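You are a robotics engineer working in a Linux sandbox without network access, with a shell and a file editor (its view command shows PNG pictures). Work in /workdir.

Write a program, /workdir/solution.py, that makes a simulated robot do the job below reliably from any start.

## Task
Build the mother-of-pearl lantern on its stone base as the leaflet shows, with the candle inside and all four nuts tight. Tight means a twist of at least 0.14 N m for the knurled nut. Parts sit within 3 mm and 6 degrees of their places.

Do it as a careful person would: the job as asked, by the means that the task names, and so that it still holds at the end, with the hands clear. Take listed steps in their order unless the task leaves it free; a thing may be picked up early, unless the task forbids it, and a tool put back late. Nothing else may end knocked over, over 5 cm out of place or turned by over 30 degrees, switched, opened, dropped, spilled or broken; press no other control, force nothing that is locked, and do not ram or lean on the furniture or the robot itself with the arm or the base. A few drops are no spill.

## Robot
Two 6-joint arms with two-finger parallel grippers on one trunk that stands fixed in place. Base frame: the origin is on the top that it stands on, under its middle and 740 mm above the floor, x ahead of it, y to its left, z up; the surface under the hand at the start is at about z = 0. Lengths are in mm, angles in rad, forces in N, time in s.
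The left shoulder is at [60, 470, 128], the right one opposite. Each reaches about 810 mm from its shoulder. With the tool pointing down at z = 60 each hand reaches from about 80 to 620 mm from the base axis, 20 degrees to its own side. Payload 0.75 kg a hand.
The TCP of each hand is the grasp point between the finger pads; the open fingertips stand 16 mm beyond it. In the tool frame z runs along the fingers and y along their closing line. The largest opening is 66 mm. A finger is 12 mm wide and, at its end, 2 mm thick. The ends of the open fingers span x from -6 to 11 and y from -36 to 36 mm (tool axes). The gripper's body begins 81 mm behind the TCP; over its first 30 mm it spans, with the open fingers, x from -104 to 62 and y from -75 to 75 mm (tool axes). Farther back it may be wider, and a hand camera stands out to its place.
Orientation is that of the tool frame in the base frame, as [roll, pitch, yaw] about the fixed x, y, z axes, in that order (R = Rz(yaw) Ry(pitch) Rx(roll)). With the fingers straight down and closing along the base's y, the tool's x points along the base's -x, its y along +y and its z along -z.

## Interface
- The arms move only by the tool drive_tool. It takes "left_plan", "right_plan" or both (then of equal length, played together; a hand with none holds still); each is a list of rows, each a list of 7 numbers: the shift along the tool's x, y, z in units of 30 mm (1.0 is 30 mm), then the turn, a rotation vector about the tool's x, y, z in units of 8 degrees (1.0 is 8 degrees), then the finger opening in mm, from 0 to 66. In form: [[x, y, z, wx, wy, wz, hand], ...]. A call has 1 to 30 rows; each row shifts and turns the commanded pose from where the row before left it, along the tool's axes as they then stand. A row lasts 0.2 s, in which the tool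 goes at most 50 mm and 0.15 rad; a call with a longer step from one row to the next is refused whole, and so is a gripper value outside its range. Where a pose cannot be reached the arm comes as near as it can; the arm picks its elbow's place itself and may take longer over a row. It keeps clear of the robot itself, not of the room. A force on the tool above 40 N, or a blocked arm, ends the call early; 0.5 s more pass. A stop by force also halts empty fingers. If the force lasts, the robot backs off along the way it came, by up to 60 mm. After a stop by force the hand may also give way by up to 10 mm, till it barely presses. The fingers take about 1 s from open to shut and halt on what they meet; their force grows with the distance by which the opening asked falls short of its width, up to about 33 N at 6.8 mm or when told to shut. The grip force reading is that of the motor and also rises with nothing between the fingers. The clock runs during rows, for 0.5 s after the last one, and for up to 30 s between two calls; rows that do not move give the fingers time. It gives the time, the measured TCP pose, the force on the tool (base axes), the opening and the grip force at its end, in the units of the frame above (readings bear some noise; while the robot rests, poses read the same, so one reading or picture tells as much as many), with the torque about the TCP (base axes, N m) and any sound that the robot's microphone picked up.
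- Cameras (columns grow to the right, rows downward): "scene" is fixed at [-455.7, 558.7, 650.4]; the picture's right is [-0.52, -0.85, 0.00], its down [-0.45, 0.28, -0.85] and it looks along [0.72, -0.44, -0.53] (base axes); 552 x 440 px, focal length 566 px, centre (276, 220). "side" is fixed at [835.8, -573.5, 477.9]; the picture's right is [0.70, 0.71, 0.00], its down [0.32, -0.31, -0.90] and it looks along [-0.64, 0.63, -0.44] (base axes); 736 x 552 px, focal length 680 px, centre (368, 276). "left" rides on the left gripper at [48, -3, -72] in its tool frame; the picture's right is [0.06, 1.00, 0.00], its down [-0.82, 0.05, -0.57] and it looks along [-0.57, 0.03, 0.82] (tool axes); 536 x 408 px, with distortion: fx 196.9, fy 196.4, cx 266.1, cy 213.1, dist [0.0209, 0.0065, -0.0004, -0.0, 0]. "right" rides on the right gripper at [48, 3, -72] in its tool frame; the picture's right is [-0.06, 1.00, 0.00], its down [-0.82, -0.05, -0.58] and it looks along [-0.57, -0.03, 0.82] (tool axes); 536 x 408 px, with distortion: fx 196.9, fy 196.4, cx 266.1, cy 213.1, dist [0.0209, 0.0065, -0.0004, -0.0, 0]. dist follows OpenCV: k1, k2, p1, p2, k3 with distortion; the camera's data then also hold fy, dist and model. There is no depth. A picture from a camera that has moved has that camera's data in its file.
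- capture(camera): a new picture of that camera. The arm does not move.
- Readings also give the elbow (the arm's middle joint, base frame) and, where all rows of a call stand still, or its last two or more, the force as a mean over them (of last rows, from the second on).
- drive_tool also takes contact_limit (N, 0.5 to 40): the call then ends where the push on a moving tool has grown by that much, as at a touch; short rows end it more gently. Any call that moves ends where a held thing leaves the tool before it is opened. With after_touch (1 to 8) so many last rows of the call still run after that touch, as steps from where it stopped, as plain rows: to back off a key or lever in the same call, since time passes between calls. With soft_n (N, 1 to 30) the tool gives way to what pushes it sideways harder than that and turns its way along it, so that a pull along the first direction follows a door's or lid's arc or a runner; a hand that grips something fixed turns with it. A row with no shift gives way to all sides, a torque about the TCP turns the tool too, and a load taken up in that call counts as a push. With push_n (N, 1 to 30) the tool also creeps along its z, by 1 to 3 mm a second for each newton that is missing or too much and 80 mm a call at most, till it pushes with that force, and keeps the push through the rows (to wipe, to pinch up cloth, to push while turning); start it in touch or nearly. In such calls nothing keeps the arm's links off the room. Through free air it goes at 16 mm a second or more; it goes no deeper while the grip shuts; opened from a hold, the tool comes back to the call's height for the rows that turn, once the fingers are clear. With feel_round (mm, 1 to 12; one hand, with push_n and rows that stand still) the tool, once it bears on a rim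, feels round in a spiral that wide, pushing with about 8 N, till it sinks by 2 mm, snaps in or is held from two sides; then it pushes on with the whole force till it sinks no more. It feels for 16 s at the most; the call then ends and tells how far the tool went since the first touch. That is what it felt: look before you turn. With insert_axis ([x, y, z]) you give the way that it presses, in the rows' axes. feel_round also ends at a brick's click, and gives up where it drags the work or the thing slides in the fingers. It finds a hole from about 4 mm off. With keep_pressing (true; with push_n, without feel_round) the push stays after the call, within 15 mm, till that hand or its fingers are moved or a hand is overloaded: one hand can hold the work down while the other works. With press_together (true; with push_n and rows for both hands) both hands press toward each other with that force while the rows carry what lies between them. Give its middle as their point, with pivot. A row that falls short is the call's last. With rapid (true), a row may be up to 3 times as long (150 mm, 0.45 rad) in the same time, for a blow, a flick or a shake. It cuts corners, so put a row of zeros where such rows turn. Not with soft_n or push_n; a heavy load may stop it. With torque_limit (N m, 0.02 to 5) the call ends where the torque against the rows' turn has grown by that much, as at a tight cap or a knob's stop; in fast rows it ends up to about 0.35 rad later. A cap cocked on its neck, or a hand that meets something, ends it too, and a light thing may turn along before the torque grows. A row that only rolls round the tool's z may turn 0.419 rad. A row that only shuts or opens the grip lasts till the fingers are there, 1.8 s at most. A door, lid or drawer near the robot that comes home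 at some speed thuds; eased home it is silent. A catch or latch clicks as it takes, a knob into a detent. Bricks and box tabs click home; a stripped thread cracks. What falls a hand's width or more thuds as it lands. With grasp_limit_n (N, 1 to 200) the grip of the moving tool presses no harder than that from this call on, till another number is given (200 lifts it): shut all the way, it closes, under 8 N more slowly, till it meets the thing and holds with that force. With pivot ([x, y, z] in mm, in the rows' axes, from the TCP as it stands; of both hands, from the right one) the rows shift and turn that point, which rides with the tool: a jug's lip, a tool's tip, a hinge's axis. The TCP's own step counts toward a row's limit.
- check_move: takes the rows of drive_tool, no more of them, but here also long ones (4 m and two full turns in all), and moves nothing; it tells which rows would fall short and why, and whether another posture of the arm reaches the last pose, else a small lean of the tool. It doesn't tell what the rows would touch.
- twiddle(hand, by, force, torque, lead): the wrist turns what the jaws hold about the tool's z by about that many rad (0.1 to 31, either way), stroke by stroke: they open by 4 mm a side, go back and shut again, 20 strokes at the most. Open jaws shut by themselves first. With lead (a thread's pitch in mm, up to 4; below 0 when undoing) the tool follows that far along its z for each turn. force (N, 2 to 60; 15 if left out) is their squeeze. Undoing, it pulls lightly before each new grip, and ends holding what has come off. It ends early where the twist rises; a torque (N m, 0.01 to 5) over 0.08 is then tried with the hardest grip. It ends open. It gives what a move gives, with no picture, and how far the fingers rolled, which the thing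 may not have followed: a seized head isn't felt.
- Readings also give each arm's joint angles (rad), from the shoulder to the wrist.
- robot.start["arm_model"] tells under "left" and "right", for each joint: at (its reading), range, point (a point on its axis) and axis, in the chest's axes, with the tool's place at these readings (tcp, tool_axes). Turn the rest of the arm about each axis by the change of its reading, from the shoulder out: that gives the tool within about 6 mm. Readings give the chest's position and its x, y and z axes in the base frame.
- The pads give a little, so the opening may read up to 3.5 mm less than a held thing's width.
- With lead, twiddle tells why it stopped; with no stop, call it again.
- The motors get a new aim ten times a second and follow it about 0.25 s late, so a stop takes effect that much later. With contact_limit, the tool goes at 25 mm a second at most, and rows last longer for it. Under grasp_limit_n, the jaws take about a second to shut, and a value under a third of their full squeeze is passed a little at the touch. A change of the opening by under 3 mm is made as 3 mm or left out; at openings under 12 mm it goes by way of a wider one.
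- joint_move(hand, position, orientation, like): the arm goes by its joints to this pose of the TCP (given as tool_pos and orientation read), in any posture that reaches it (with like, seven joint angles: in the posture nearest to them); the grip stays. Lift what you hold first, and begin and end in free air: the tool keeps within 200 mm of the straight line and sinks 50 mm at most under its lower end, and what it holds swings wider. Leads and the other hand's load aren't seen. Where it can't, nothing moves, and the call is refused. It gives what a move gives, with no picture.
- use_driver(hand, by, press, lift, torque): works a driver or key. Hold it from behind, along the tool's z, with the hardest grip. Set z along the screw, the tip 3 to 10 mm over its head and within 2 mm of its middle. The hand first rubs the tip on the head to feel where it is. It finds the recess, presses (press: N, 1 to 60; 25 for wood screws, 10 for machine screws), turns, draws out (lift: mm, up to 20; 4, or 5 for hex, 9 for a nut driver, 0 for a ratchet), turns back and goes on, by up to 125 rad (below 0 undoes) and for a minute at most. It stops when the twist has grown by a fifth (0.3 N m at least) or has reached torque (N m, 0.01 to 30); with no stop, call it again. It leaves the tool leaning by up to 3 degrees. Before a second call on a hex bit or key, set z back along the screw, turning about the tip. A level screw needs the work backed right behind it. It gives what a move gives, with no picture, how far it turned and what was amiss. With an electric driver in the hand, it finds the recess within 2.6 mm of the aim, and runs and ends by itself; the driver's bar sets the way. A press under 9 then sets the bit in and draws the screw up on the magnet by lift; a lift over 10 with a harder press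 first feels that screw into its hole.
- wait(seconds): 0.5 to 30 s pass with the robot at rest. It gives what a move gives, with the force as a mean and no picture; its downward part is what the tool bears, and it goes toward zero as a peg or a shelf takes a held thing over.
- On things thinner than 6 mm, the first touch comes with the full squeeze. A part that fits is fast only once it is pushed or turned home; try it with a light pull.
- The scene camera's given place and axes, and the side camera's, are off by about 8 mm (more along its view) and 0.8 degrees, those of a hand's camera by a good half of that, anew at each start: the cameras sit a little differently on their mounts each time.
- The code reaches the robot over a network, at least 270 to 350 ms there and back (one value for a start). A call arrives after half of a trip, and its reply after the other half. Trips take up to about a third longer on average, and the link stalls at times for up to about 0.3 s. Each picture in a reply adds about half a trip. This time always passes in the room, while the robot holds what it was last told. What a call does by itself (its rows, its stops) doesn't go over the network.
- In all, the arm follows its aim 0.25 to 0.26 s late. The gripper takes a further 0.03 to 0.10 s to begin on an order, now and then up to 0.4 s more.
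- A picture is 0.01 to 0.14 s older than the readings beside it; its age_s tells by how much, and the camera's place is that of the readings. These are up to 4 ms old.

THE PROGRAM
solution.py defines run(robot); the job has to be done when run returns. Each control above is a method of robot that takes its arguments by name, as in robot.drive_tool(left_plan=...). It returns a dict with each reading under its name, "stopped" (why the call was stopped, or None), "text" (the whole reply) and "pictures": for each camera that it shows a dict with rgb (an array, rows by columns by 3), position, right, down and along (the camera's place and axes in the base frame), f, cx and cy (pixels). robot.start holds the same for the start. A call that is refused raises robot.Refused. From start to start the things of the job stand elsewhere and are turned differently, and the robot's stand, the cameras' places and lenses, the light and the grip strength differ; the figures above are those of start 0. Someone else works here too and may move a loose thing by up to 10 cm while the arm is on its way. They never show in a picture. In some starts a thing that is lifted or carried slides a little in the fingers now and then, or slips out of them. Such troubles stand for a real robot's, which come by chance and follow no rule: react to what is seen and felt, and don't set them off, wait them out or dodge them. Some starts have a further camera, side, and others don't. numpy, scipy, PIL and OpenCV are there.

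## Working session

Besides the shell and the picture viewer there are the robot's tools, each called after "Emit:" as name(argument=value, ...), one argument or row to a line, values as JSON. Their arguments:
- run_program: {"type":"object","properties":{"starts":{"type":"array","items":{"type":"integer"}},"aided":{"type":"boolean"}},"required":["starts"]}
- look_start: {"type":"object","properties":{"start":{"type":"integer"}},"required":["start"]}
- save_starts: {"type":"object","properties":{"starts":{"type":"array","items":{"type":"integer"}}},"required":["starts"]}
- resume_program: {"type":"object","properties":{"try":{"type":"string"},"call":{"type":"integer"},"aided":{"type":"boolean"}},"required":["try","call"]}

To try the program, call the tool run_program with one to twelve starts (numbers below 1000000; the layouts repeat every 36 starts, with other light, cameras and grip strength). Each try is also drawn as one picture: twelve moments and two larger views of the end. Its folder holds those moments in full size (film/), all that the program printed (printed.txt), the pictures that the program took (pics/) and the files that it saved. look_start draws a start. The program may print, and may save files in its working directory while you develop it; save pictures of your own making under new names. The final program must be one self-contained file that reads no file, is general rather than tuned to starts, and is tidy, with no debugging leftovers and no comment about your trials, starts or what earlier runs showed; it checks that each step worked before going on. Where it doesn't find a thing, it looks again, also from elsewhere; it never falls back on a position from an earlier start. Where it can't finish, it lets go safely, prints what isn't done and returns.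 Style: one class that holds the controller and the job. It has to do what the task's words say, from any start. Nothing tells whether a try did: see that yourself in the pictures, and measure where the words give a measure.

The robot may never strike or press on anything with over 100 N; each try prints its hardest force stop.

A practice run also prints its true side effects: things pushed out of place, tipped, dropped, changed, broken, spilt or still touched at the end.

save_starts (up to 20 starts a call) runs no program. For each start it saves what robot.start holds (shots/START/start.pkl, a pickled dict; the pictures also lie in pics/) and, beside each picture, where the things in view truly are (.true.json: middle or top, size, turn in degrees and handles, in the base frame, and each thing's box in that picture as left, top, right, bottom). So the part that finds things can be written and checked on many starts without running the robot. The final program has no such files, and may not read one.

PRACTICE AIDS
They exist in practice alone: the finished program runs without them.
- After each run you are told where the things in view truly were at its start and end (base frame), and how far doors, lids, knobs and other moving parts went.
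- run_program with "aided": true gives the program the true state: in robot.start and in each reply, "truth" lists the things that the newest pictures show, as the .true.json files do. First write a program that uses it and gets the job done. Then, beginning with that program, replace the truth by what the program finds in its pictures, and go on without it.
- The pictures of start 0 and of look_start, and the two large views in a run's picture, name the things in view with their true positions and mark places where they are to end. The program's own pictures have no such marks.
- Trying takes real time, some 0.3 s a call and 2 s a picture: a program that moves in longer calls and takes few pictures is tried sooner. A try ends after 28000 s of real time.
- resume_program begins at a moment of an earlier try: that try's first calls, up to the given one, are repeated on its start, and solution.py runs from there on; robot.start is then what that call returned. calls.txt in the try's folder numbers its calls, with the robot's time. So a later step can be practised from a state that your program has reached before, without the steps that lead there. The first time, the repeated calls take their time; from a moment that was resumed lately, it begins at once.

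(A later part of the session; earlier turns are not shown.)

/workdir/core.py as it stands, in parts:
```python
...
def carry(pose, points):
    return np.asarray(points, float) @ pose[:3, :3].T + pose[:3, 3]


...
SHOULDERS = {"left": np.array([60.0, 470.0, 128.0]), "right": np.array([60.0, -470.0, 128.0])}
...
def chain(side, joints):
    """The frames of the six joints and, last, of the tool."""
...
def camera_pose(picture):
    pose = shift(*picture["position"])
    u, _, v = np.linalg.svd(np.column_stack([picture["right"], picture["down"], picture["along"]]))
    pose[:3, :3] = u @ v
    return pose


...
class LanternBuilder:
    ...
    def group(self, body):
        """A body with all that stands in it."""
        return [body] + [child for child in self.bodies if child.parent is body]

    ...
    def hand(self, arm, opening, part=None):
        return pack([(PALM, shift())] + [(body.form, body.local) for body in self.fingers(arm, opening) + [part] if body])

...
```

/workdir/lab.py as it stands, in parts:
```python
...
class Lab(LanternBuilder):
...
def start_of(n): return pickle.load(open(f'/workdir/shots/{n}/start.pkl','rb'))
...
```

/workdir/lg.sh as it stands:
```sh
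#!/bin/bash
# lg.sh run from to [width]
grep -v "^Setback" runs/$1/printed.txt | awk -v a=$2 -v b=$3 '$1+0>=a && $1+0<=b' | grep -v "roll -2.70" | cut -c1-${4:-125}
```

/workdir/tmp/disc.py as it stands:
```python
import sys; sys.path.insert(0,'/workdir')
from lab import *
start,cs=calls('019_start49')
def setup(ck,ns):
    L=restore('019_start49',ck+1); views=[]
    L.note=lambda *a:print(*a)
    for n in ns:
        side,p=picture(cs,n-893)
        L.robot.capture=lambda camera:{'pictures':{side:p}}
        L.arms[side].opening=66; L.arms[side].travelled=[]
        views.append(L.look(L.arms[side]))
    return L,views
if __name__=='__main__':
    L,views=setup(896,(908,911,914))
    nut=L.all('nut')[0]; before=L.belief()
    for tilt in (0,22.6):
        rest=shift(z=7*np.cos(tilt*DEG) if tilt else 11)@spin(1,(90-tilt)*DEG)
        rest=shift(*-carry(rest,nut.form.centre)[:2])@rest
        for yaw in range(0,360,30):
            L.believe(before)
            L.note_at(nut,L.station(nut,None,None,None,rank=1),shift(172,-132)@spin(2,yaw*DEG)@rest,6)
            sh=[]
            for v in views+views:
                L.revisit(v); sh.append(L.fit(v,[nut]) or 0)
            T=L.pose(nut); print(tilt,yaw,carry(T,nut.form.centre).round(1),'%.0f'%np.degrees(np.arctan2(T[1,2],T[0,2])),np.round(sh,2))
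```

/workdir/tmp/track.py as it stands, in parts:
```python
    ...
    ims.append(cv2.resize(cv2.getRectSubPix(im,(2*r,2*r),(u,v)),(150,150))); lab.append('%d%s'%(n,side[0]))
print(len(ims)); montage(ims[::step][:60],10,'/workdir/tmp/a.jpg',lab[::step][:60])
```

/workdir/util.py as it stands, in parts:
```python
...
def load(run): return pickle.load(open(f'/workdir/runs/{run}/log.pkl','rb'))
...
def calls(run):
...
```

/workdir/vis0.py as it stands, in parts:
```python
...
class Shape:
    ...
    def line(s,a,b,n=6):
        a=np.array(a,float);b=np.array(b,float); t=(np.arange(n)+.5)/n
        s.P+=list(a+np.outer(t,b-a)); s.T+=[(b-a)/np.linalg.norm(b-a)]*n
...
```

```bash
cd /workdir && cat > tmp/probe_fit.py <<'E'
import sys,re; sys.path[:0]=['/workdir']
from lab import *
D=pickle.load(open('/workdir/tmp/probeD.pkl','rb'))
L=Lab(start_of(0)); arm=L.arms['right']
R=np.r_[0,300,np.linspace(230,90,29),85]
pts={g:np.vstack([p.rim for p in L.hand(arm,g).pieces]) for g in (30.,66.)}
# free-space envelope: for each z bin the least radius that a hand point had in a good pose
zs=np.arange(0,400,10); env=np.full(len(zs),999.); allr=[]
for d in D:
    if 'body' in d[7] and d[6]>2 or d[7]=='ok':
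        T=d[8][d[6]-1]; P=carry(T,pts[d[5]])-[60,-470,0]; r=norm(P[:,:2],axis=1); b=np.clip((P[:,2]//10).astype(int),0,39)
        e=np.full(len(zs),999.); np.minimum.at(e,b,r); allr.append(e)
allr=np.array(allr)
for z,c in zip(zs,allr.T): print(z,np.percentile(c,[0,1,5,15]).round())
print()
for d in sorted([d for d in D if d[2]==0 and abs(d[4])<25],key=lambda d:d[1]):
    print('h %3.0f roll %4.0f grip %2.0f az %3.0f bad r %3.0f'%(d[1],d[4],d[5],d[0],R[d[6]]),d[7][:12],end=' | ')
E
python tmp/probe_fit.py
```

```text
0 [ 98. 109. 129. 140.]
10 [100. 105. 117. 133.]
20 [ 97. 104. 113. 126.]
30 [101. 105. 113. 122.]
40 [102. 105. 112. 119.]
50 [101. 104. 109. 116.]
60 [ 97. 102. 107. 112.]
70 [ 91. 100. 105. 109.]
80 [ 70.  78.  97. 104.]
90 [62. 66. 77. 94.]
100 [58. 62. 69. 84.]
110 [50. 59. 65. 80.]
120 [42. 52. 62. 76.]
130 [36. 46. 57. 72.]
140 [26. 40. 52. 68.]
150 [23. 34. 48. 65.]
160 [16. 32. 45. 63.]
170 [12. 28. 42. 62.]
180 [ 6. 20. 39. 61.]
190 [ 1. 16. 33. 60.]
200 [ 5. 16. 30. 58.]
210 [ 7. 16. 29. 57.]
220 [ 5. 13. 28. 54.]
230 [ 3. 11. 25. 53.]
240 [ 3.  9. 26. 54.]
250 [ 2. 11. 27. 55.]
260 [ 0. 10. 27. 55.]
270 [ 2.  9. 25. 55.]
280 [ 2. 10. 23. 55.]
290 [ 1. 10. 27. 55.]
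300 [ 3. 11. 27. 55.]
310 [ 1. 11. 27. 55.]
320 [ 2. 10. 27. 55.]
330 [ 1. 10. 28. 56.]
340 [ 2.  9. 28. 56.]
350 [ 2. 10. 28. 56.]
360 [ 1.  8. 32. 61.]
370 [ 1. 10. 38. 72.]
380 [  3.  11.  52. 119.]
390 [  2.   9.  55. 999.]

h   9 roll  -11 grip 30 az  71 bad r 155 the arm woul | h  10 roll   24 grip 30 az  37 bad r 160 the arm woul | h  10 roll  -22 grip 66 az  90 bad r 155 the arm woul | h  11 roll   19 grip 66 az  89 bad r 160 the arm woul | h  11 roll   15 grip 66 az  52 bad r 160 the arm woul | h  12 roll   -6 grip 30 az  -7 bad r 160 the arm woul | h  14 roll  -11 grip 30 az   2 bad r 155 the arm woul | h  14 roll    0 grip 30 az  31 bad r 140 the arm woul | h  15 roll   24 grip 30 az  32 bad r 150 the arm woul | h  15 roll   -1 grip 66 az  11 bad r 135 the arm woul | h  16 roll   18 grip 30 az  -5 bad r 145 the arm woul | h  16 roll    3 grip 30 az  -3 bad r 135 the arm woul | h  17 roll   15 grip 30 az  10 bad r 140 the arm woul | h  18 roll  -14 grip 30 az  10 bad r 145 the arm woul | h  19 roll  -13 grip 66 az  38 bad r 140 the arm woul | h  19 roll  -12 grip 30 az -19 bad r 140 the arm woul | h  19 roll   -3 grip 66 az  84 bad r 130 the arm woul | h  22 roll   14 grip 66 az  10 bad r 140 the arm woul | h  23 roll   -4 grip 66 az  80 bad r 130 the arm woul | h  23 roll    5 grip 66 az  40 bad r 135 the arm woul | h  23 roll   18 grip 30 az  95 bad r 135 the arm woul | h  25 roll  -15 grip 66 az  40 bad r 140 the arm woul | h  25 roll    3 grip 30 az  38 bad r 140 the arm woul | h  26 roll   20 grip 66 az -17 bad r 150 the arm woul | h  26 roll   17 grip 30 az  17 bad r 140 the arm woul | h  26 roll  -14 grip 66 az  61 bad r 130 the arm woul | h  29 roll  -13 grip 30 az  65 bad r 130 the arm woul | h  29 roll   18 grip 66 az  77 bad r 145 the arm woul | h  30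 roll    9 grip 30 az  43 bad r 140 the arm woul | h  30 roll  -12 grip 66 az  32 bad r 140 the arm woul | h  31 roll    8 grip 30 az -13 bad r 140 the arm woul | h  33 roll  -17 grip 30 az  93 bad r 145 the arm woul | h  33 roll    3 grip 30 az   9 bad r 135 the arm woul | h  33 roll   10 grip 30 az -12 bad r 140 the arm woul | h  35 roll  -21 grip 66 az  34 bad r 145 the arm woul | h  35 roll   19 grip 66 az  34 bad r 145 the arm woul | h  35 roll  -17 grip 66 az  10 bad r 145 the arm woul | h  36 roll   10 grip 30 az -18 bad r 140 the arm woul | h  37 roll    5 grip 30 az  75 bad r 130 the arm woul | h  38 roll   16 grip 66 az  41 bad r 140 the arm woul | h  44 roll    1 grip 30 az  78 bad r 125 the arm woul | h  48 roll    3 grip 66 az  74 bad r 120 the arm woul | h  51 roll   15 grip 66 az   3 bad r 135 the arm woul | h  51 roll   15 grip 30 az  71 bad r 130 the arm woul | h  54 roll    4 grip 66 az  73 bad r 120 the arm woul | h  66 roll    1 grip 30 az  98 bad r 125 the arm woul | h  86 roll   23 grip 30 az  72 bad r 120 the arm woul | h  86 roll   18 grip 30 az -15 bad r 130 the arm woul | h  90 roll    4 grip 66 az   2 bad r 120 the arm woul | h  90 roll   -7 grip 66 az  53 bad r 115 the arm woul | h  92 roll   18 grip 66 az  67 bad r 125 the arm woul | h  92 roll    7 grip 30 az -10 bad r 125 the arm woul | h  98 roll  -17 grip 30 az -13 bad r 120 the arm woul | h 101 roll  -19 grip 66 az  20 bad r 125 the arm woul | h 106 roll   22 grip 30 az  43 bad r  85 ok | h 107 roll   19 grip 30 az  27 bad r  85 ok | h 109 roll   16 grip 66 az  24 bad r  85 ok | h 112 roll   25 grip 30 az  77 bad r  85 ok | h 123 roll    2 grip 30 az  28 bad r  85 ok | h 123 roll   -9 grip 66 az  58 bad r  85 ok | h 129 roll   16 grip 66 az  72 bad r  85 ok | h 144 roll    0 grip 30 az  31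 bad r  85 ok | h 169 roll  -12 grip 66 az -19 bad r  85 ok | h 170 roll  -24 grip 66 az  36 bad r  85 ok | h 176 roll   21 grip 66 az  51 bad r  85 ok | h 180 roll  -22 grip 66 az  20 bad r  85 ok | h 193 roll    8 grip 66 az  54 bad r  85 ok | h 198 roll   -2 grip 66 az  52 bad r  85 ok | h 200 roll   21 grip 30 az -19 bad r  85 ok | h 207 roll   25 grip 30 az  66 bad r  85 ok | h 211 roll    7 grip 30 az  77 bad r  85 ok | h 211 roll  -25 grip 30 az   3 bad r  85 ok | h 219 roll  -10 grip 66 az  -1 bad r  85 ok | h 220 roll  -22 grip 30 az  24 bad r  85 ok | h 250 roll  -19 grip 66 az  80 bad r  85 ok | h 257 roll  -20 grip 30 az  20 bad r  85 ok | h 258 roll  -13 grip 30 az  -8 bad r  85 ok | h 265 roll    1 grip 30 az  88 bad r  85 ok | h 266 roll    5 grip 30 az  29 bad r  85 ok | 
```

```bash
cd /workdir && cat > tmp/probe_fit2.py <<'E'
import sys,re; sys.path[:0]=['/workdir']
from lab import *
D=pickle.load(open('/workdir/tmp/probeD.pkl','rb'))
L=Lab(start_of(0)); arm=L.arms['right']
pts={g:L.hand(arm,g).corners for g in (30.,66.)}
for zl in (70,80,90,100,110):
    bad=[];info=[]
    for d in D:
        if 'body' in d[7] and d[6]>2:
            P=carry(d[8][d[6]],pts[d[5]])-[60,-470,0]; low=P[P[:,2]<zl]
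            bad.append(norm(low[:,:2],axis=1).min() if len(low) else 999); info.append(d[:6])
    bad=np.array(bad); print(zl,np.percentile(bad,[1,10,50,90,97,99,100]).round())
    if zl==90:
        for i in np.argsort(-bad)[:14]: print('   ',bad[i].round(),np.round(info[i]))
        info=np.array(info)
        for a in range(-20,100,15):
            m=(info[:,0]>=a)&(info[:,0]<a+15)&(info[:,1]<45); print('   az',a,np.percentile(bad[m],[10,50,90,100]).round())
E
python tmp/probe_fit2.py; python - <<'E'
import sys; sys.path.insert(0,'/workdir')
from lab import *
lays=pickle.load(open('tmp/layouts.pkl','rb'))
for k,lay in lays.items():
    near=[]
    for n,T in lay.items():
        if T is None or n.split()[0] not in('nut','cup','candle','cowl'): continue
        for s,p in SHOULDERS.items():
            d=norm(T[:2,3]-p[:2])
            if d<200: near.append('%s-%s:%.0f'%(n,s[0],d))
    print(k,lay['base 1'][:2,3].round(),near)
E
cat tmp/addlay.py
```

```text
70 [ 96. 103. 115. 999. 999. 999. 999.]
80 [ 95. 101. 111. 129. 999. 999. 999.]
90 [ 75.  97. 108. 120. 134. 999. 999.]
    999.0 [ 78. 166.  27. -15.  68.  66.]
    999.0 [ 95. 117. -13.   0. -85.  66.]
    999.0 [ 22. 116.   6.  -0.  93.  66.]
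    999.0 [ -6. 115.  -4.  -3. -78.  66.]
    999.0 [ 95. 113.  -8.   0. -57.  66.]
    999.0 [ 24. 119.  20.   0.  44.  66.]
    999.0 [ 95. 149.  23.  25. -77.  66.]
    999.0 [  32.  116.    0.    0. -121.   66.]
    999.0 [ 90. 144.  29.  31. 150.  66.]
    999.0 [ 51. 111.   0.   0. -43.  66.]
    999.0 [ 53. 172.  27. -32. 104.  66.]
    999.0 [  71.  113.    0.    0. -118.   66.]
    999.0 [ 41. 144.   5. -22.  97.  66.]
    999.0 [ 45. 140.  16.  30. 147.  66.]
   az -20 [ 98. 109. 117. 131.]
   az -5 [ 95. 106. 111. 117.]
   az 10 [ 98. 107. 113. 115.]
   az 25 [ 99. 109. 114. 118.]
   az 40 [104. 109. 112. 115.]
   az 55 [ 94. 101. 112. 124.]
   az 70 [ 96. 100. 111. 127.]
   az 85 [ 96. 104. 111. 139.]
100 [ 61.  82. 104. 115. 124. 652. 999.]
110 [ 58.  77.  98. 111. 116. 123. 999.]
009_start1 [330. -99.] []
009_start10 [326.   0.] ['candle 1-l:178']
009_start12 [326. 101.] []
009_start15 [333.   1.] ['nut 2-r:178', 'nut 4-r:145']
009_start18 [331.  98.] []
009_start2 [282. -51.] []
009_start23 [330.   1.] ['cup 1-l:150', 'nut 3-r:128']
009_start29 [334.  -2.] ['cup 1-l:143', 'nut 4-r:165']
009_start3 [ 334. -100.] ['cup 1-l:193']
009_start5 [329.  -2.] ['candle 1-l:162']
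009_start7 [ 331. -101.] ['candle 1-l:151']
009_start9 [325. -48.] ['candle 1-l:192', 'nut 2-r:162']
018_start36 [332.  -1.] ['cowl 1-l:160']
018_start39 [ 334. -100.] ['cup 1-l:194']
018_start40 [ 342. -100.] ['cowl 1-l:185', 'nut 2-r:171']
018_start41 [328.  -1.] ['candle 1-l:162']
018_start42 [281. -51.] ['cowl 1-l:180']
018_start44 [337.  -1.] []
018_start45 [326. -49.] ['candle 1-l:192', 'nut 3-r:162']
018_start47 [277. -52.] ['cup 1-l:140', 'nut 2-r:164']
018_start48 [325. 100.] []
018_start49 [332.  -2.] ['nut 2-r:187', 'nut 3-r:164']
018_start51 [334.   1.] ['nut 1-r:149', 'nut 4-r:178']
018_start58 [332. -52.] []
import sys; sys.path[:0]=['/workdir']
from lab import *
lays=pickle.load(open('/workdir/tmp/layouts.pkl','rb')); print(list(lays))
for run in sorted(glob.glob('/workdir/runs/%s_*'%sys.argv[1])):
    d=pickle.load(open(sorted(glob.glob(run+'/ck*.pkl'))[0],'rb'))
    lays[run.split('/')[-1]]={b.name:b.local for b in d['bodies'] if b.parent is None}
pickle.dump(lays,open('/workdir/tmp/layouts.pkl','wb'))
```

```bash
cd /workdir && python tmp/addlay.py 021 >/dev/null; python - <<'E'
import pickle,glob,re,collections
for run in sorted(glob.glob('runs/01[589]_*')+glob.glob('runs/02[01]_*')):
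    try: st,cs=pickle.load(open(run+'/calls.pkl','rb'))
    except Exception as e: continue
    C=collections.defaultdict(list)
    for n,c in enumerate(cs,1):
        t=c[2] if isinstance(c[2],str) else c[2]['text']
        if isinstance(c[2],str): C['REF '+t[:110]].append(n)
        for l in t.split('\n'):
            if 'reach' in l and not isinstance(c[2],str): C[re.sub(r'[\d.]+','#',l)[:150]].append((n,re.findall(r'[\d.]+',l)[:3]))
    for k,v in C.items(): print(run[5:],k,len(v),v[:3])
E
```

```text
021_start88 right hand out of reach, approached as far as the arm can: row # (row #: the arm would meet the robot's body; short by # mm and # rad) 45 [(925, ['11', '11', '7.0']), (927, ['5', '5', '5.0']), (939, ['6', '6', '8.0'])]
021_start88 REF REFUSED it found no way there; nothing moved 30 [935, 941, 950]
021_start88 right hand out of reach, approached as far as the arm can: row # (row #: joint # at its end (# is at the shoulder); short by # mm and # rad) 4 [(1110, ['18', '18', '5']), (1139, ['15', '15', '5']), (1168, ['15', '15', '5'])]
021_start93 right hand out of reach, approached as far as the arm can: row # (row #: the arm would meet the robot's body; short by # mm and # rad) 4 [(988, ['3', '3', '5.0']), (1018, ['4', '4', '5.0']), (1048, ['4', '4', '4.0'])]
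021_start93 REF REFUSED it found no way there; nothing moved 1 [1072]
```

```bash
cd /workdir && ./lg.sh 021_start93 975 1200 150; echo; ./lg.sh 021_start88 700 960 150 | grep -v "nut at\|roll"; tail -5 runs/021_start93/printed.txt | cut -c1-200
```

```text
 976   roll -2.61 -> -2.627 20.5 [-15.2, -21.0, -15.5] twist 0.18 
 977   roll -2.59 -> -2.602 20.5 [-15.3, -21.5, -15.6] twist 0.24 
 978   roll -2.56 -> -2.580 20.5 [14.8, 20.0, 11.3] twist 0.27 
 979   roll -2.54 -> -2.553 20.5 [15.2, 18.7, 12.4] twist 0.31 
 982   tight at 0.7, twist 0.251 base (334.6 -4.6 0.0 | 0.0 0.0 3.2)
 983 TAKE nut 3 right tilt 0 [ 203. -449.    0.] seat None q [ 0.15 -0.45  2.77 -0.    0.84 -0.08] cost 1.1 drop 0
 987 confirm 0.9722481889099631 0.9722481889099631
 989 take miss [  2.2   0.  -19.5] [-0.   0.6 -0.3] share 0.85
 991 take miss [  2.1  -1.1 -18.4] [-0.1  0.7 -0.3] share 0.81
 993 take miss [  1.7  -1.  -19.2] [-0.   0.7 -0.3] share 0.83
 994 gripped 0.0 of 22.0 26.2
 995 TROUBLE the fingers did not get the nut
1005 discover nut 3 [ 204. -449.    0.] [0. 0. 1.] rank 0 [1.14, 0.85, 0.81]
1014 discover nut 3 [ 204. -450.    0.] [0. 0. 1.] rank 0 [0.98, 1.0, 1.02]
1014 TAKE nut 3 right tilt 0 [ 204. -450.    0.] seat None q [ 0.14 -0.45  2.77  0.    0.84 -0.08] cost 1.0 drop 0
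1017 confirm 0.874164261877116 0.874164261877116
1019 take miss [ -0.2   0.2 -13.4] [ 0.   0.3 -0.3] share 0.86
1021 take miss [  2.1   0.9 -13.2] [-0.1  1.   0.1] share 0.85
1023 take miss [  2.3   0.9 -14.5] [-0.   1.  -0.2] share 0.77
1024 gripped 0.0 of 22.0 26.2
1025 TROUBLE the fingers did not get the nut
1035 discover nut 3 [ 204. -446.    0.] [0. 0. 1.] rank 0 [1.08, 0.93, 0.98]
1044 discover nut 3 [ 204. -446.    0.] [0. 0. 1.] rank 0 [0.95, 0.96, 1.03]
1044 TAKE nut 3 right tilt 0 [ 204. -446.    0.] seat None q [ 0.17 -0.45  2.77  0.    0.84 -0.05] cost 1.0 drop 0
1047 confirm 0.9518538190227764 0.9518538190227764
1049 take miss [  0.2  -0.2 -12.5] [-0.   0.1  0.1] share 0.88
1051 take miss [  3.4   0.1 -12.5] [-0.1  0.9  0.1] share 0.82
1053 take miss [  3.   -0.  -13.9] [-0.   0.8  0.2] share 0.85
1054 gripped 11.8 of 22.0 0.0
1055 TROUBLE the fingers did not get the nut
1065 discover nut 3 [ 194. -465.    0.] [0. 0. 1.] rank 0 [0.53, 0.69, 0.71]
1065 discover nut 3 [ 198. -455.    6.] [-0.3  -0.87  0.38] rank 1 [0.95, 0.91, 1.14]
1074 discover nut 3 [ 194. -466.    0.] [0. 0. 1.] rank 0 [0.47, 0.31, 0.38]
1074 discover nut 3 [ 203. -472.   11.] [-0.78  0.62  0.  ] rank 1 [0.55, 0.62, 0.32]
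1074 discover nut 3 [ 184. -467.    6.] [0.88 0.29 0.38] rank 1 [0.6, 0.57, 0.3]
1074 discover nut 3 [ 197. -454.    6.] [-0.27 -0.88  0.38] rank 1 [0.94, 1.0, 0.89]
1074 discover nut 3 [ 197. -454.    6.] [-0.27 -0.88  0.38] rank 1 [0.96, 1.0, 0.89]
1074 TROUBLE no hand can bring a nut to its place
1074 TROUBLE no hand can bring a nut to its place
1074 TROUBLE no hand can bring a nut to its place
1074 TROUBLE no hand can bring a nut to its place
1074 TROUBLE no hand can bring a nut to its place
1074 TROUBLE no hand can bring a nut to its place
1074 TROUBLE no hand can bring a nut to its place
1074 TROUBLE no hand can bring a nut to its place
1074 TROUBLE no hand can bring a nut to its place
1074 TROUBLE no hand can bring a nut to its place

 708   tight at 0.5, twist 0.251 base (333.2 0.9 0.0 | 0.0 0.0 0.1)
 709 TAKE nut 3 right tilt 0 [ 230. -231.    0.] seat None q [ 0.94  0.04  2.28  0.03  0.85 -0.09] cost 0.0 drop 0
 712 confirm 0.85489750861696 0.85489750861696
 714 take miss [-0.7 -0.5 -1.7] [-0.  -0.2  0.4] share 0.85
 715 gripped 20.4 of 22.0 33.0
 717 held (0.1 0.0 1.3 | 0.2 1.0 -0.0) share 0.67
 717 LEAVE nut 3 right tilt 1 [378. -43. 145.] seat 1 q [0.92 0.65 0.79 0.03 1.7  0.14] cost 0.2 drop 0
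 722   to 13.5: (0.5 0.3 15.5 | -0.3 0.5 -0.0) share 0.54 (-0.2 -0.0 0.2 | -0.1 -0.4 0.0)
 724   to 4.0: (-0.0 -0.1 6.9 | -0.3 0.3 0.0) share 0.45 (-0.3 -0.0 0.3 | -0.1 0.1 -0.0)
 728   pulled (1.6 0.3 5.8 | -0.0 -1.3 51.0)
 731 left (0.4 0.1 6.6 | 0.2 0.1 152.0) share 0.80
 790   tight at 1.1, twist 0.266 base (332.8 -1.4 0.0 | 0.0 0.0 -1.3)
 791 TAKE nut 1 right tilt 0 [ 158. -307.    0.] seat None q [ 1.01 -0.28  2.63  0.03  0.81 -0.02] cost 0.2 drop 0
 794 confirm 0.8583822460144138 0.8583822460144138
 796 take miss [-0.1 -0.5  0.9] [0.1 0.3 0.2] share 0.80
 797 gripped 20.4 of 22.0 32.6
 799 held (-0.4 -0.1 -1.2 | 0.1 0.3 0.0) share 0.62
 799 LEAVE nut 1 right tilt 0 [290.  44. 145.] seat 3 q [1.14 0.71 0.7  0.02 1.64 0.13] cost 3.9 drop 0
 804   to 13.5: (-1.6 0.3 12.0 | 0.1 -0.7 0.2) share 0.54 (-0.2 0.0 0.2 | 0.1 0.6 0.0)
 806   to 4.0: (-0.7 -0.4 7.3 | -0.2 -0.1 0.3) share 0.55 (-0.0 -0.0 -0.1 | 0.0 0.5 -0.0)
 810   pulled (-1.4 -1.3 15.9 | -0.3 0.2 51.0)
 813   to 16.5: (-0.7 0.0 18.2 | 0.1 -0.9 -0.1) share 0.59 (-0.4 0.0 0.2 | 0.1 1.0 0.0)
 815   to 13.5: (-0.4 -0.4 11.8 | 0.1 -0.6 0.0) share 0.57 (0.0 0.0 -0.1 | -0.0 0.2 0.0)
 817   to 4.0: (-1.0 -0.5 8.0 | -0.1 0.6 -0.3) share 0.52 (-0.1 -0.0 -0.4 | -0.0 -0.2 -0.0)
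 818 STOP stopped in row 21 (right hand): the force on the tool passed its limit at 40 N (the readings are from after the stop); the commanded pose is
 820 TROUBLE the right arm was stopped: stopped in row 21 (right hand): the force on the tool passed its limit at 40 N (the readings are from after th
 821 LEAVE nut 1 right tilt -0 [290.  44. 145.] seat 3 q [1.14 0.68 0.75 0.01 1.6  0.13] cost 4.4 drop 0
 824 TROUBLE the nut has slid in the fingers
 824 LEAVE nut 1 right tilt 6 [160. -40.   0.] seat None q [1.33 0.36 1.79 0.04 0.92 0.02] cost 0.0 drop 0
 829   to 5.0: (0.6 0.6 4.4 | -0.1 0.2 0.4) share 0.71 (0.2 0.0 -0.2 | -0.1 -0.0 0.1)
 831   to -1.5: (-0.2 0.3 -2.2 | -0.4 0.3 -0.1) share 0.75 (0.3 0.1 -0.3 | -0.2 -0.2 0.1)
 834 left (-2.3 0.9 0.0 | 0.0 0.0 0.0) share 0.87
 834 TAKE nut 1 left tilt 0 [158. -42.   0.] seat None q [-1.37  0.69  1.22 -0.03  1.25 -0.06] cost 0.0 drop 0
 840 confirm 0.9854710121413548 0.9854710121413548
 842 take miss [-1.7 -0.3 -2.2] [-0.1  0.   0.2] share 1.10
 844 take miss [-1.1 -1.   0.1] [ 0.1 -0.  -0.1] share 1.07
 845 gripped 20.4 of 22.0 32.7
 847 held (0.5 -0.2 -0.4 | -0.1 0.3 -0.0) share 0.76
 847 LEAVE nut 1 left tilt 0 [291.  45. 145.] seat 3 q [-1.07  0.44  1.15 -0.03  1.55  0.01] cost 0.5 drop 0
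 853   to 13.5: (0.6 0.4 13.1 | -0.1 0.1 -0.2) share 0.66 (0.0 -0.0 -0.1 | 0.0 -0.0 -0.0)
 855   to 4.0: (0.2 0.0 6.7 | 0.0 -0.1 -0.1) share 0.64 (-0.2 -0.1 -0.2 | -0.1 0.3 -0.0)
 859   pulled (0.3 -0.7 5.2 | 0.2 -0.9 50.5)
 862 left (0.2 0.1 5.7 | 0.1 -0.0 -95.5) share 0.99
 920   tight at 0.9, twist 0.255 base (332.8 1.6 0.0 | 0.0 0.0 -1.8)
 921 TAKE nut 2 right tilt 0 [ 184. -412.    0.] seat None q [ 0.42 -0.49  2.79  0.03  0.86 -0.61] cost 1.4 drop 0
 926 confirm 0.8678894451100245 0.8678894451100245
 928 take miss [ -7.9 -15.4 -39.9] [0.  0.4 7.3] share 0.85
 930 take miss [ -8.1 -14.5 -38.7] [-0.1  0.5  7.1] share 0.86
 932 take miss [ -7.9 -15.1 -39. ] [-0.1  0.6  7.2] share 0.92
 933 gripped 0.0 of 22.0 23.8
 934 TROUBLE the fingers did not get the nut
 943 discover nut 2 [ 184. -412.    0.] [0. 0. 1.] rank 0 [1.02, 0.62, 0.82]
 952 discover nut 2 [ 185. -412.    0.] [0. 0. 1.] rank 0 [1.37, 1.08, 1.12]
 952 TAKE nut 2 right tilt 0 [ 185. -412.    0.] seat None q [ 0.42 -0.49  2.79  0.03  0.86 -0.61] cost 1.4 drop 0
 955 confirm 0.8995051172563503 0.8995051172563503
 957 take miss [  4.7  -6.2 -50.9] [-8.4  1.6 25.8] share 0.87
 959 take miss [  4.9  -5.7 -50.1] [-8.6  2.1 25.7] share 0.81
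Setback: no hand can bring a nut to its place.
1074 TROUBLE no hand can bring a nut to its place
Setback: no hand can bring a nut to its place.
Not in place: nut, cowl.
calls 1076 cpu 95                                                                                                                                                                                       
```

```bash
cd /workdir && python - <<'E'
import glob,re
rows=[]
for run in sorted(glob.glob('runs/01[58]_*')+glob.glob('runs/021_*')):
    L=[l for l in open(run+'/printed.txt')]
    for i,l in enumerate(L):
        m=re.search(r'LEAVE nut . (\w+) tilt (\S+) \[(.*?)\] seat (\d) q \[(.*?)\] cost (\S+)',l)
        if m:
            q=[float(x) for x in m.group(5).split()]; pulls=0; out=''; strokes=0; tw=''
            for k in L[i+1:]:
                if 'LEAVE' in k or 'TAKE' in k: break
                if ' pulled' in k: pulls+=1
                if 'STOP stopped' in k: out+='F'
                if 'TROUBLE' in k: out+=' T:'+k.split('TROUBLE')[1].strip()[:22]
                if 'tight at' in k: tw=k.split('tight at')[1].split('base')[0]
                if 'roll -2.70' in k: strokes+=1
            rows.append((q[2],float(m.group(6)),run[5:],m.group(1),pulls,strokes,tw,out))
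for r in sorted(rows):
    if r[0]<1.0 or r[4]!=1 or r[7]: print(*r)
print(len(rows))
E
```

```text
0.6 6.2 021_start90 right 3 3   T:the nut does not go in
0.62 5.4 021_start90 right 1 1   T:the nut has slid in th
0.68 1.9 018_start58 right 0 0  F T:the nut slipped out of T:the nut is not to be s T:the nut is not to be s
0.68 1.9 018_start58 right 0 0  F T:the right arm was stop
0.68 1.9 018_start58 right 0 0  F T:the right arm was stop
0.68 1.9 018_start58 right 0 0  F T:the right arm was stop
0.7 1.4 018_start44 left 1 7  0.1  
0.7 1.5 021_start92 left 1 7  1.9, twist 0.236  
0.7 3.9 021_start88 right 1 1  F T:the right arm was stop
0.71 3.5 018_start51 right 1 7  0.5  
0.72 1.0 018_start51 left 1 7  0.2  
0.72 1.5 018_start58 right 0 0  F T:the right arm was stopF T:the right arm was stop
0.73 0.4 018_start44 right 1 7  0.9  
0.74 4.7 018_start44 right 2 9  0.8  
0.75 0.7 021_start89 right 1 7  0.5, twist 0.266  
0.75 1.8 018_start45 right 1 7  0.4  
0.75 4.4 021_start88 right 0 0   T:the nut has slid in th
0.76 0.3 018_start51 right 1 7  1.4  
0.76 3.3 018_start41 right 3 10  0.5  
0.77 1.1 018_start36 left 1 9  0.4  
0.78 0.3 018_start36 right 1 7  0.8  
0.78 0.3 021_start92 right 1 8  1.4, twist 0.221  
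0.78 0.4 018_start42 right 1 7  0.4  
0.78 0.4 021_start89 left 1 7  0.6, twist 0.253  
0.79 0.2 021_start88 right 1 7  1.1, twist 0.266  
0.79 0.3 018_start47 right 1 7  0.0  
0.79 0.8 021_start93 right 1 7  0.7, twist 0.251  
0.81 0.4 018_start41 left 1 7  1.4  
0.81 1.1 015_start10 right 0 0  
0.82 0.3 018_start45 left 1 7  1.0  
0.84 0.8 018_start41 right 1 13  0.4   T:a nut does not come ti
0.84 2.3 015_start7 right 0 0  
0.87 0.5 021_start75 right 1 7  0.4, twist 0.222  
0.91 0.2 018_start40 right 1 7  0.7  
0.91 0.2 021_start86 right 1 7  0.6, twist 0.263  
0.92 0.3 021_start90 left 1 7  0.9, twist 0.270  
0.94 0.1 018_start42 left 1 7  0.7  
0.97 0.8 021_start74 left 0 0  F T:the nut slipped out of T:the nut is not to be s T:the nut is not to be s T:the nut is not to be s T:the nut is not to be s T:the nut is not to be s T:the nut is not to be s T:the nut is not to be s T:the nut is not to be s T:the nut is not to be s T:the nut is not to be s T:the nut is not to be s T:the nut is not to be s
0.98 0.2 018_start58 right 1 8  0.7  
1.14 0.0 018_start58 right 3 3   T:the nut does not go in
1.16 0.1 018_start41 right 1 16  0.5   T:a nut does not come ti
1.16 1.4 015_start10 left 0 0  
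1.19 2.8 015_start10 right 0 0  
1.22 2.5 015_start7 right 0 0  
1.34 3.0 015_start7 right 0 0  
1.55 0.2 018_start47 right 3 11  -0.0  
1.6 2.4 015_start7 right 0 0  
85
```

```bash
cd /workdir && grep -n "STOP stopped\|LEAVE nut\|TROUBLE" runs/018_start58/printed.txt | cut -c1-260 | head -30; grep "STOP stopped" runs/021_*/printed.txt | cut -c1-150
```

```text
19:  65 LEAVE nut 2 right tilt -1 [160. -20.   0.] seat None q [ 1.36  0.51  1.55 -0.01  1.09  0.05] cost 0.0 drop 0
27:  88 LEAVE nut 4 left tilt -1 [ 80. 100.   0.] seat None q [-1.51  0.26  1.97  0.01  0.96  0.05] cost 0.0 drop 0
196: 553 TROUBLE the pane has slid in the fingers
199: 562 TROUBLE the pane has slid in the fingers
245: 688 LEAVE nut 2 right tilt 0 [287. -95. 145.] seat 0 q [ 1.04  0.27  1.41 -0.01  1.43  0.01] cost 0.2 drop 0
298: 801 LEAVE nut 3 right tilt 1 [372. -98. 145.] seat 1 q [ 0.88  0.45  1.14 -0.01  1.53  0.09] cost 0.0 drop 0
319: 842 TROUBLE the nut does not go in
321: 842 LEAVE nut 3 right tilt 7 [180.  20.   0.] seat None q [ 1.34  0.51  1.51 -0.    0.99  0.02] cost 0.0 drop 0
327: 856 TROUBLE the nut was not where it had been
334: 866 LEAVE nut 3 right tilt -1 [ 371. -102.  145.] seat 1 q [ 0.88  0.45  1.14 -0.01  1.55  0.12] cost 0.9 drop 0
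379: 955 LEAVE nut 4 right tilt 0 [285. -15. 145.] seat 3 q [ 1.12  0.54  0.98 -0.01  1.59 -0.09] cost 0.2 drop 0
444:1071 LEAVE nut 1 right tilt 0 [374. -27. 145.] seat 2 q [ 0.97  0.69  0.72 -0.01  1.67  0.04] cost 1.5 drop 0
450:1085 STOP stopped in row 5 (right hand): the force on the tool passed its limit at 40 N (the readings are from after the stop); the commanded pose is now the measured one [375. -28. 174.]
451:1087 TROUBLE the right arm was stopped: stopped in row 5 (right hand): the force on the tool passed its limit at 40 N (the readings are from after the stop); the commanded pose is now the measured one
453:1088 STOP stopped in row 5 (right hand): the force on the tool passed its limit at 40 N (the readings are from after the stop); the commanded pose is now the measured one [375. -28. 174.]
454:1090 TROUBLE the right arm was stopped: stopped in row 5 (right hand): the force on the tool passed its limit at 40 N (the readings are from after the stop); the commanded pose is now the measured one
456:1090 LEAVE nut 1 right tilt -0 [375. -27. 145.] seat 2 q [ 0.96  0.71  0.68 -0.    1.69 -0.22] cost 1.9 drop 0
457:1092 STOP stopped in row 4 (right hand): the force on the tool passed its limit at 40 N (the readings are from after the stop); the commanded pose is now the measured one [376. -29. 175.]
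458:1094 TROUBLE the right arm was stopped: stopped in row 4 (right hand): the force on the tool passed its limit at 40 N (the readings are from after the stop); the commanded pose is now the measured one
460:1094 LEAVE nut 1 right tilt -0 [375. -27. 145.] seat 2 q [ 0.96  0.71  0.68 -0.    1.69 -0.22] cost 1.9 drop 0
461:1096 STOP stopped in row 3 (right hand): the force on the tool passed its limit at 40 N (the readings are from after the stop); the commanded pose is now the measured one [375. -31. 177.]
462:1098 TROUBLE the right arm was stopped: stopped in row 3 (right hand): the force on the tool passed its limit at 40 N (the readings are from after the stop); the commanded pose is now the measured one
464:1098 LEAVE nut 1 right tilt -0 [375. -27. 145.] seat 2 q [ 0.96  0.71  0.68 -0.    1.69 -0.22] cost 1.9 drop 0
465:1100 STOP stopped in row 3 (right hand): the force on the tool passed its limit at 40 N (the readings are from after the stop); the commanded pose is now the measured one [375. -30. 178.]
466:1102 TROUBLE the right arm was stopped: stopped in row 3 (right hand): the force on the tool passed its limit at 40 N (the readings are from after the stop); the commanded pose is now the measured one
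468:1102 LEAVE nut 1 right tilt -0 [375. -27. 145.] seat 2 q [ 0.96  0.71  0.68 -0.    1.69 -0.22] cost 1.9 drop 0
469:1104 STOP stopped in row 8 (right hand): the held thing left the tool; the commanded pose is now the measured one [368. -40. 216.]
470:1106 TROUBLE the nut slipped out of the fingers
474:1167 TROUBLE the nut is not to be seen
476:1228 TROUBLE the nut is not to be seen
runs/021_start74/printed.txt: 544 STOP stopped in row 9 (right hand): the held thing left the tool; the commanded pose is now the measured one [ 294. 
runs/021_start74/printed.txt: 802 STOP stopped in row 9 (left hand): the held thing left the tool; the commanded pose is now the measured one [122. -7
runs/021_start75/printed.txt:1108 STOP stopped in row 6 (right hand): the held thing left the tool; the commanded pose is now the measured one [245.  
runs/021_start79/printed.txt: 706 STOP stopped in row 16 (left hand): the force on the tool passed its limit at 40 N (the readings are from after the 
runs/021_start79/printed.txt: 730 STOP stopped in row 20 (left hand): the force on the tool passed its limit at 40 N (the readings are from after the 
runs/021_start79/printed.txt: 757 STOP stopped in row 7 (left hand): the force on the tool passed its limit at 40 N (the readings are from after the s
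runs/021_start79/printed.txt: 784 STOP stopped in row 7 (left hand): the force on the tool passed its limit at 40 N (the readings are from after the s
runs/021_start82/printed.txt: 202 STOP stopped in row 10 (right hand): the held thing left the tool; the commanded pose is now the measured one [101. 
runs/021_start88/printed.txt: 818 STOP stopped in row 21 (right hand): the force on the tool passed its limit at 40 N (the readings are from after the
runs/021_start89/printed.txt: 895 STOP stopped in row 6 (right hand): the held thing left the tool; the commanded pose is now the measured one [ 211. 
runs/021_start90/printed.txt: 817 STOP stopped in row 13 (right hand): the arm was blocked (upper arm on something outside); the commanded pose is now
```

```bash
cd /workdir && python - <<'E'
import glob,re
for run in sorted(glob.glob('runs/01[1-9]_*')+glob.glob('runs/02[01]_*')):
    try: L=[l for l in open(run+'/printed.txt')]
    except: continue
    take=None
    for i,l in enumerate(L):
        if 'TAKE' in l: take=l
        if 'held thing left' in l or ('slipped out' in l and 'TROUBLE' in l and 'held thing' not in L[i-1]):
            print(run[5:],(take or '').split('seat')[0].strip(),'=>',l.split()[0],l.strip()[-22:]); 
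            for k in L[i+1:i+14]:
                if 'discover' in k: print('        ',k.strip()[:110]); 
                if 'TAKE' in k: break
E
```

```text
013_start7 319 TAKE panel 2 right tilt -6 [181. -80.   0.] => 346 s now the measured one
013_start7 319 TAKE panel 2 right tilt -6 [181. -80.   0.] => RuntimeError: s now the measured one
015_start2 808 TAKE nut 2 right tilt 0 [121.  43.   0.] => 815 d one [121.  44.  59.]
         823 discover nut 2 [136.  37.   0.] worth 0.59 [0.43]
018_start41 685 TAKE nut 2 right tilt 0 [ 175. -294.    0.] => 692 ne [ 175. -293.   52.]
         698 discover nut 2 [ 176. -292.    0.] worth 0.41 [1.16]
018_start58 1062 TAKE nut 1 right tilt 0 [ 228. -204.    0.] => 1104 d one [368. -40. 216.]
         1115 discover nut 1 [444.  95.   0.] worth 0.26 [0.5, 0.02, 0.03]
         1167 discover nut 1 [514. 140.   0.] worth 0.32 [0.64, 0.02, 0.01, 0.02, 0.03, 0.06, 0.02, 0.01, 0.16, 0.02, 0
021_start74 535 TAKE frame 1 right tilt 0 [ 306. -512.   14.] => 544 ne [ 294. -472.   72.]
         555 discover frame 1 [ 309. -521.   14.] [0. 0. 1.] rank 0 [0.56, 0.61, 0.69]
         564 discover frame 1 [ 309. -520.   14.] [0. 0. 1.] rank 0 [0.6, 0.71, 0.59]
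021_start74 788 TAKE nut 3 left tilt 0 [ 67. -74.   0.] => 802 d one [122. -70. 129.]
021_start75 1101 TAKE nut 4 right tilt 0 [244.   6.   0.] => 1108 d one [245.   6.  51.]
         1123 discover nut 4 [249.   6.   0.] [0. 0. 1.] rank 0 [1.15, 0.85, 0.8]
         1132 discover nut 4 [250.   7.   0.] [0. 0. 1.] rank 0 [0.96, 0.87, 0.98]
021_start82 192 TAKE post 4 right tilt 12 [ 99. -80.   0.] => 202 d one [101. -79. 130.]
         213 discover post 4 [101. -84.   0.] [0. 0. 1.] rank 0 [0.44, 0.52, 0.52]
         222 discover post 4 [101. -86.   0.] [0. 0. 1.] rank 0 [0.36, 0.3, 0.34]
021_start89 886 TAKE nut 3 right tilt 0 [ 211. -151.    0.] => 895 ne [ 211. -153.   52.]
         907 discover nut 3 [ 214. -153.    0.] [0. 0. 1.] rank 0 [1.03, 1.05, 1.1]
         916 discover nut 3 [ 213. -153.    0.] [0. 0. 1.] rank 0 [1.1, 0.81, 1.01]
```

```bash
cd /workdir && cat > tmp/wall.py <<'E'
import sys; sys.path[:0]=['/workdir']
from lab import *
TOP=np.array([(x,y,z) for x in (-85,25) for y in (-50,50) for z in (-25,25)],float)
lays=pickle.load(open('/workdir/tmp/layouts.pkl','rb'))
for run in sorted(glob.glob('/workdir/runs/018_*')+glob.glob('/workdir/runs/021_*')):
    by=lays[run.split('/')[-1]]['base 1'][1,3]
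    M=pickle.load(open(run+'/moves.pkl','rb')); best=[]
    for m in M:
        if m['side']=='right':
            v=[carry(chain('right',q)[2],TOP)[:,1].min()-(by-700) for q in m['path']]
            best.append((round(min(v)),m['n']))
    print(run[-11:],round(by),sorted(best)[:5])
st,cs=pickle.load(open('/workdir/runs/021_start90/calls.pkl','rb'))
for n in range(813,821):
    c=cs[n-1][2]
    if 'right_joint angles' in c:
        q=np.delete(c['right_joint angles'],2); print(n,cs[n-1][0],q,carry(chain('right',q)[2],TOP)[:,1].min()-(98-700),c['stopped'] and c['stopped'][:40])
E
python tmp/wall.py
```

```text
018_start36 -1 [(105, 296), (122, 35), (123, 649), (126, 38), (126, 378)]
018_start39 -100 [(144, 477), (193, 504), (208, 327), (213, 330), (221, 35)]
018_start40 -100 [(176, 1174), (179, 1182), (190, 1179), (191, 1176), (208, 425)]
018_start41 -1 [(72, 697), (73, 700), (86, 687), (101, 695), (101, 705)]
018_start42 -51 [(144, 791), (145, 799), (163, 298), (163, 319), (164, 708)]
018_start44 -1 [(103, 82), (104, 983), (110, 245), (122, 35), (125, 38)]
018_start45 -49 [(83, 353), (85, 382), (130, 989), (131, 994), (133, 997)]
018_start47 -52 [(65, 1091), (101, 1096), (103, 1099), (106, 1093), (129, 903)]
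018_start48 100 [(-13, 551), (6, 543), (6, 548), (12, 545), (17, 218)]
018_start49 -2 [(72, 435), (73, 438), (83, 898), (118, 496), (119, 499)]
018_start51 1 [(120, 35), (120, 738), (121, 743), (122, 38), (122, 747)]
018_start58 -52 [(86, 348), (86, 371), (86, 424), (124, 448), (135, 1148)]
021_start73 -99 [(220, 35), (223, 38), (225, 126), (236, 271), (236, 514)]
021_start74 -51 [(106, 551), (109, 554), (121, 560), (125, 563), (132, 1398)]
021_start75 -100 [(187, 1242), (188, 1234), (193, 127), (221, 35), (224, 38)]
021_start79 -100 [(175, 1256), (178, 1259), (188, 976), (188, 1116), (189, 1046)]
021_start82 0 [(7, 293), (33, 263), (38, 233), (38, 355), (39, 254)]
021_start86 -97 [(171, 773), (177, 765), (198, 770), (201, 767), (218, 35)]
021_start88 1 [(46, 977), (46, 1035), (46, 1064), (46, 1093), (46, 1122)]
021_start89 -3 [(119, 903), (120, 906), (124, 35), (127, 38), (135, 298)]
021_start90 98 [(-9, 821), (15, 338), (23, 35), (25, 38), (30, 359)]
021_start91 -98 [(219, 35), (221, 38), (225, 502), (226, 577), (235, 582)]
021_start92 1 [(117, 229), (120, 35), (121, 38), (122, 987), (123, 624)]
021_start93 -1 [(52, 1061), (55, 1001), (55, 1031), (97, 1058), (99, 1040)]
813 joint_move [-0.02 -0.4   1.8   0.07  1.83 -0.04] 82.66238858735824 None
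814 drive_tool [-0.02 -0.4   1.8   0.07  1.83 -0.04] 82.69178270192288 None
815 drive_tool [-0.02 -0.4   1.8   0.07  1.83 -0.04] 82.70552958731889 None
816 joint_move [-0.02 -0.4   1.8   0.07  1.83 -0.04] 82.70552958731889 None
817 drive_tool [ 0.38 -0.69  2.09 -0.11  1.85 -0.21] 0.6526708311087077 stopped in row 13 (right hand): the arm 
818 joint_move [ 0.38 -0.69  2.09 -0.1   1.85 -0.21] 0.6526708311087077 None
819 drive_tool [ 0.38 -0.69  2.09 -0.1   1.85 -0.21] 0.6526708311087077 None
820 joint_move [ 0.38 -0.69  2.09 -0.1   1.85 -0.21] 0.6526708311087077 None
```

```bash
cd /workdir && grep -h discover runs/021_start{73,79,91}/printed.txt | grep panel\ [0-9] | cut -c1-120 | head -30; python - <<'E'
import pickle
st,cs=pickle.load(open('runs/021_start93/calls.pkl','rb')); c=cs[987][2]; print(list(c)); print(c['text'][:400])
E
cat tmp/disc2.py; cat sub.py
```

```text
 855 discover panel 2 [524. 589.   2.] [-0.01 -1.    0.  ] rank 2 [0.57, 0.34, 0.55, 0.35, 0.34, 0.28, 0.28, 0.27, 0.31]
 855 discover panel 2 [508. 549.   2.] [0. 1. 0.] rank 2 [0.36, 0.33, 0.35, 0.35, 0.34, 0.3, 0.28, 0.29, 0.37]
 925 discover panel 2 [536. 588.   2.] [-0. -1.  0.] rank 2 [0.31, 0.25, 0.27, 0.58, 0.35]
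 925 discover panel 2 [676. 588.   2.] [-0.01 -1.    0.  ] rank 2 [0.37, 0.26, 0.37, 0.01, 0.08, 0.42, 0.25, 0.38]
 995 discover panel 2 [592. 587.   2.] [-0. -1.  0.] rank 2 [0.39, 0.38, 0.29, 0.42, 0.34, 0.25, 0.3]
 995 discover panel 2 [585. 587.   2.] [-0. -1.  0.] rank 2 [0.38, 0.4, 0.31, 0.41, 0.41, 0.23, 0.27]
1065 discover panel 2 [510. 588.   2.] [-0. -1.  0.] rank 2 [0.55, 0.38, 0.28, 0.36, 0.24, 0.26, 0.32]
1135 discover panel 2 [589. 549.   2.] [-0.  1.  0.] rank 2 [0.42, 0.36, 0.33]
1135 discover panel 2 [589. 549.   2.] [-0.01  1.    0.  ] rank 2 [0.42, 0.36, 0.37]
1135 discover panel 2 [589. 589.   2.] [ 0.01 -1.    0.  ] rank 2 [0.42, 0.36, 0.37]
1205 discover panel 2 [635. 587.   2.] [-0. -1.  0.] rank 2 [0.39, 0.36, 0.24, 0.3, 0.27]
1205 discover panel 2 [635. 587.   2.] [ 0. -1.  0.] rank 2 [0.39, 0.37, 0.23, 0.3, 0.27]
1205 discover panel 2 [617. 547.   2.] [0. 1. 0.] rank 2 [0.38, 0.36, 0.09, 0.32, 0.24]
1275 discover panel 2 [563. 588.   2.] [-0. -1.  0.] rank 2 [0.39, 0.34, 0.35, 0.33]
1275 discover panel 2 [562. 588.   2.] [-0. -1.  0.] rank 2 [0.41, 0.35, 0.36, 0.33]
1275 discover panel 2 [562. 588.   2.] [-0. -1.  0.] rank 2 [0.41, 0.35, 0.36, 0.33]
 885 discover panel 3 [655. 596.   2.] [ 0.02 -1.    0.  ] rank 2 [0.33, 0.31, 0.33]
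 885 discover panel 3 [656. 556.   2.] [-0.02  1.    0.  ] rank 2 [0.33, 0.31, 0.33]
 903 discover panel 3 [615. 595.   2.] [ 0.02 -1.    0.  ] rank 2 [0.48, 0.19]
 903 discover panel 3 [616. 555.   2.] [-0.01  1.    0.  ] rank 2 [0.48, 0.2]
 921 discover panel 3 [616. 595.   2.] [ 0.01 -1.    0.  ] rank 2 [0.48]
 939 discover panel 3 [615. 595.   2.] [ 0.01 -1.    0.  ] rank 2 [0.47, 0.2]
 939 discover panel 3 [615. 595.   2.] [ 0.01 -1.    0.  ] rank 2 [0.46, 0.22]
 957 discover panel 3 [616. 595.   2.] [ 0.02 -1.    0.  ] rank 2 [0.46, 0.22]
 957 discover panel 3 [616. 555.   2.] [-0.01  1.    0.  ] rank 2 [0.46, 0.23]
 975 discover panel 3 [627. 596.   2.] [ 0.02 -1.    0.  ] rank 2 [0.33, 0.38]
 975 discover panel 3 [616. 556.   2.] [-0.02  1.    0.  ] rank 2 [0.44]
 975 discover panel 3 [616. 596.   2.] [ 0.02 -1.    0.  ] rank 2 [0.44]
 993 discover panel 3 [616. 595.   2.] [ 0.01 -1.    0.  ] rank 2 [0.47]
['stopped', 'text', 'time_s', 'left_tool_pos', 'left_orientation', 'left_ft_force', 'left_torque', 'left_opening', 'left_finger_force', 'left_joint angles', 'left_elbow', 'right_tool_pos', 'right_orientation', 'right_ft_force', 'right_torque', 'right_opening', 'right_finger_force', 'right_joint angles', 'right_elbow', 'right hand out of reach, approached as far as the arm can', "right joints allow a turn about the tool's z of", 'chest position', 'chest axes', 'pictures']
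time_s: 1986.8
left_tool_pos: [268.0, 468.7, 280.9]
left_orientation: [-3.131, -0.135, -3.082]
left_ft_force: [-0.2, -0.3, -1.1]
left_torque: [0.0, 0.02, 0.0]
left_opening: 35.5
left_finger_force: 0.1
left_joint angles: [-0.009, -0.398, 0.0, 1.798, 0.017, 1.876, 0.054]
left_elbow: [-0.9, 469.2, 427.9]
right_tool_pos: [198.0, -450.1, 40.8]
right_orientation: [3.142, -0.019, -2.915]
right_ft_force: 
import sys; sys.path[:0]=['/workdir','/workdir/tmp']
from disc import *
for ck,ns in ((896,(899,902,905)),(896,(908,911,914)),(917,(929,932,935)),(938,(950,953,956))):
    L,views=setup(ck,ns); nut=L.all('nut')[0]; t=time.time()
    print(ns, L.discover(views,nut), '%.1f s'%(time.time()-t))
move=L.next_take([nut]); L.note=print; L.describe(move.take); print(L.place_of(move.leave.station).round(1))
def sub(f,a,b):
    f=f if '/' in f or f.endswith('.py') else __import__('glob').glob(f'/workdir/src/{f}_*.py')[0]
    s=open(f).read(); assert s.count(a)==1,(f,s.count(a),a); open(f,'w').write(s.replace(a,b))
```

```bash
cd /workdir && cat > tmp/top.py <<'E'
import sys; sys.path[:0]=['/workdir']
from lab import *
ims=[]
for n in (0,1,12):
    st=start_of(n)
    for cam in ('scene',):
        p=st['pictures'][cam]; T=inv(camera_pose(p))
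        X,Y=np.meshgrid(np.arange(900,-400,-3.),np.arange(900,-900,-3.),indexing='ij')
        P=carry(T,np.c_[X.ravel(),Y.ravel(),0*X.ravel()]); u=p['cx']+p['f']*P[:,0]/P[:,2]; v=p['cy']+p['f']*P[:,1]/P[:,2]
        im=cv2.remap(np.asarray(p['rgb'])[:,:,::-1].copy(),u.reshape(X.shape).astype('f'),v.reshape(X.shape).astype('f'),cv2.INTER_LINEAR)
        for x in range(-300,900,100): cv2.line(im,(0,(900-x)//3),(12,(900-x)//3),(0,0,255)); cv2.putText(im,str(x),(14,(900-x)//3+4),0,.35,(0,0,255))
        for y in range(-800,900,100): cv2.line(im,((900-y)//3,0),((900-y)//3,433 if y%400==0 else 12),(0,0,255)); cv2.putText(im,str(y//100),((900-y)//3-5,24),0,.35,(0,0,255))
        ims.append(im)
cv2.imwrite('/workdir/tmp/a.jpg',np.hstack(ims))
E
python tmp/top.py
```

```text
(no output)
```

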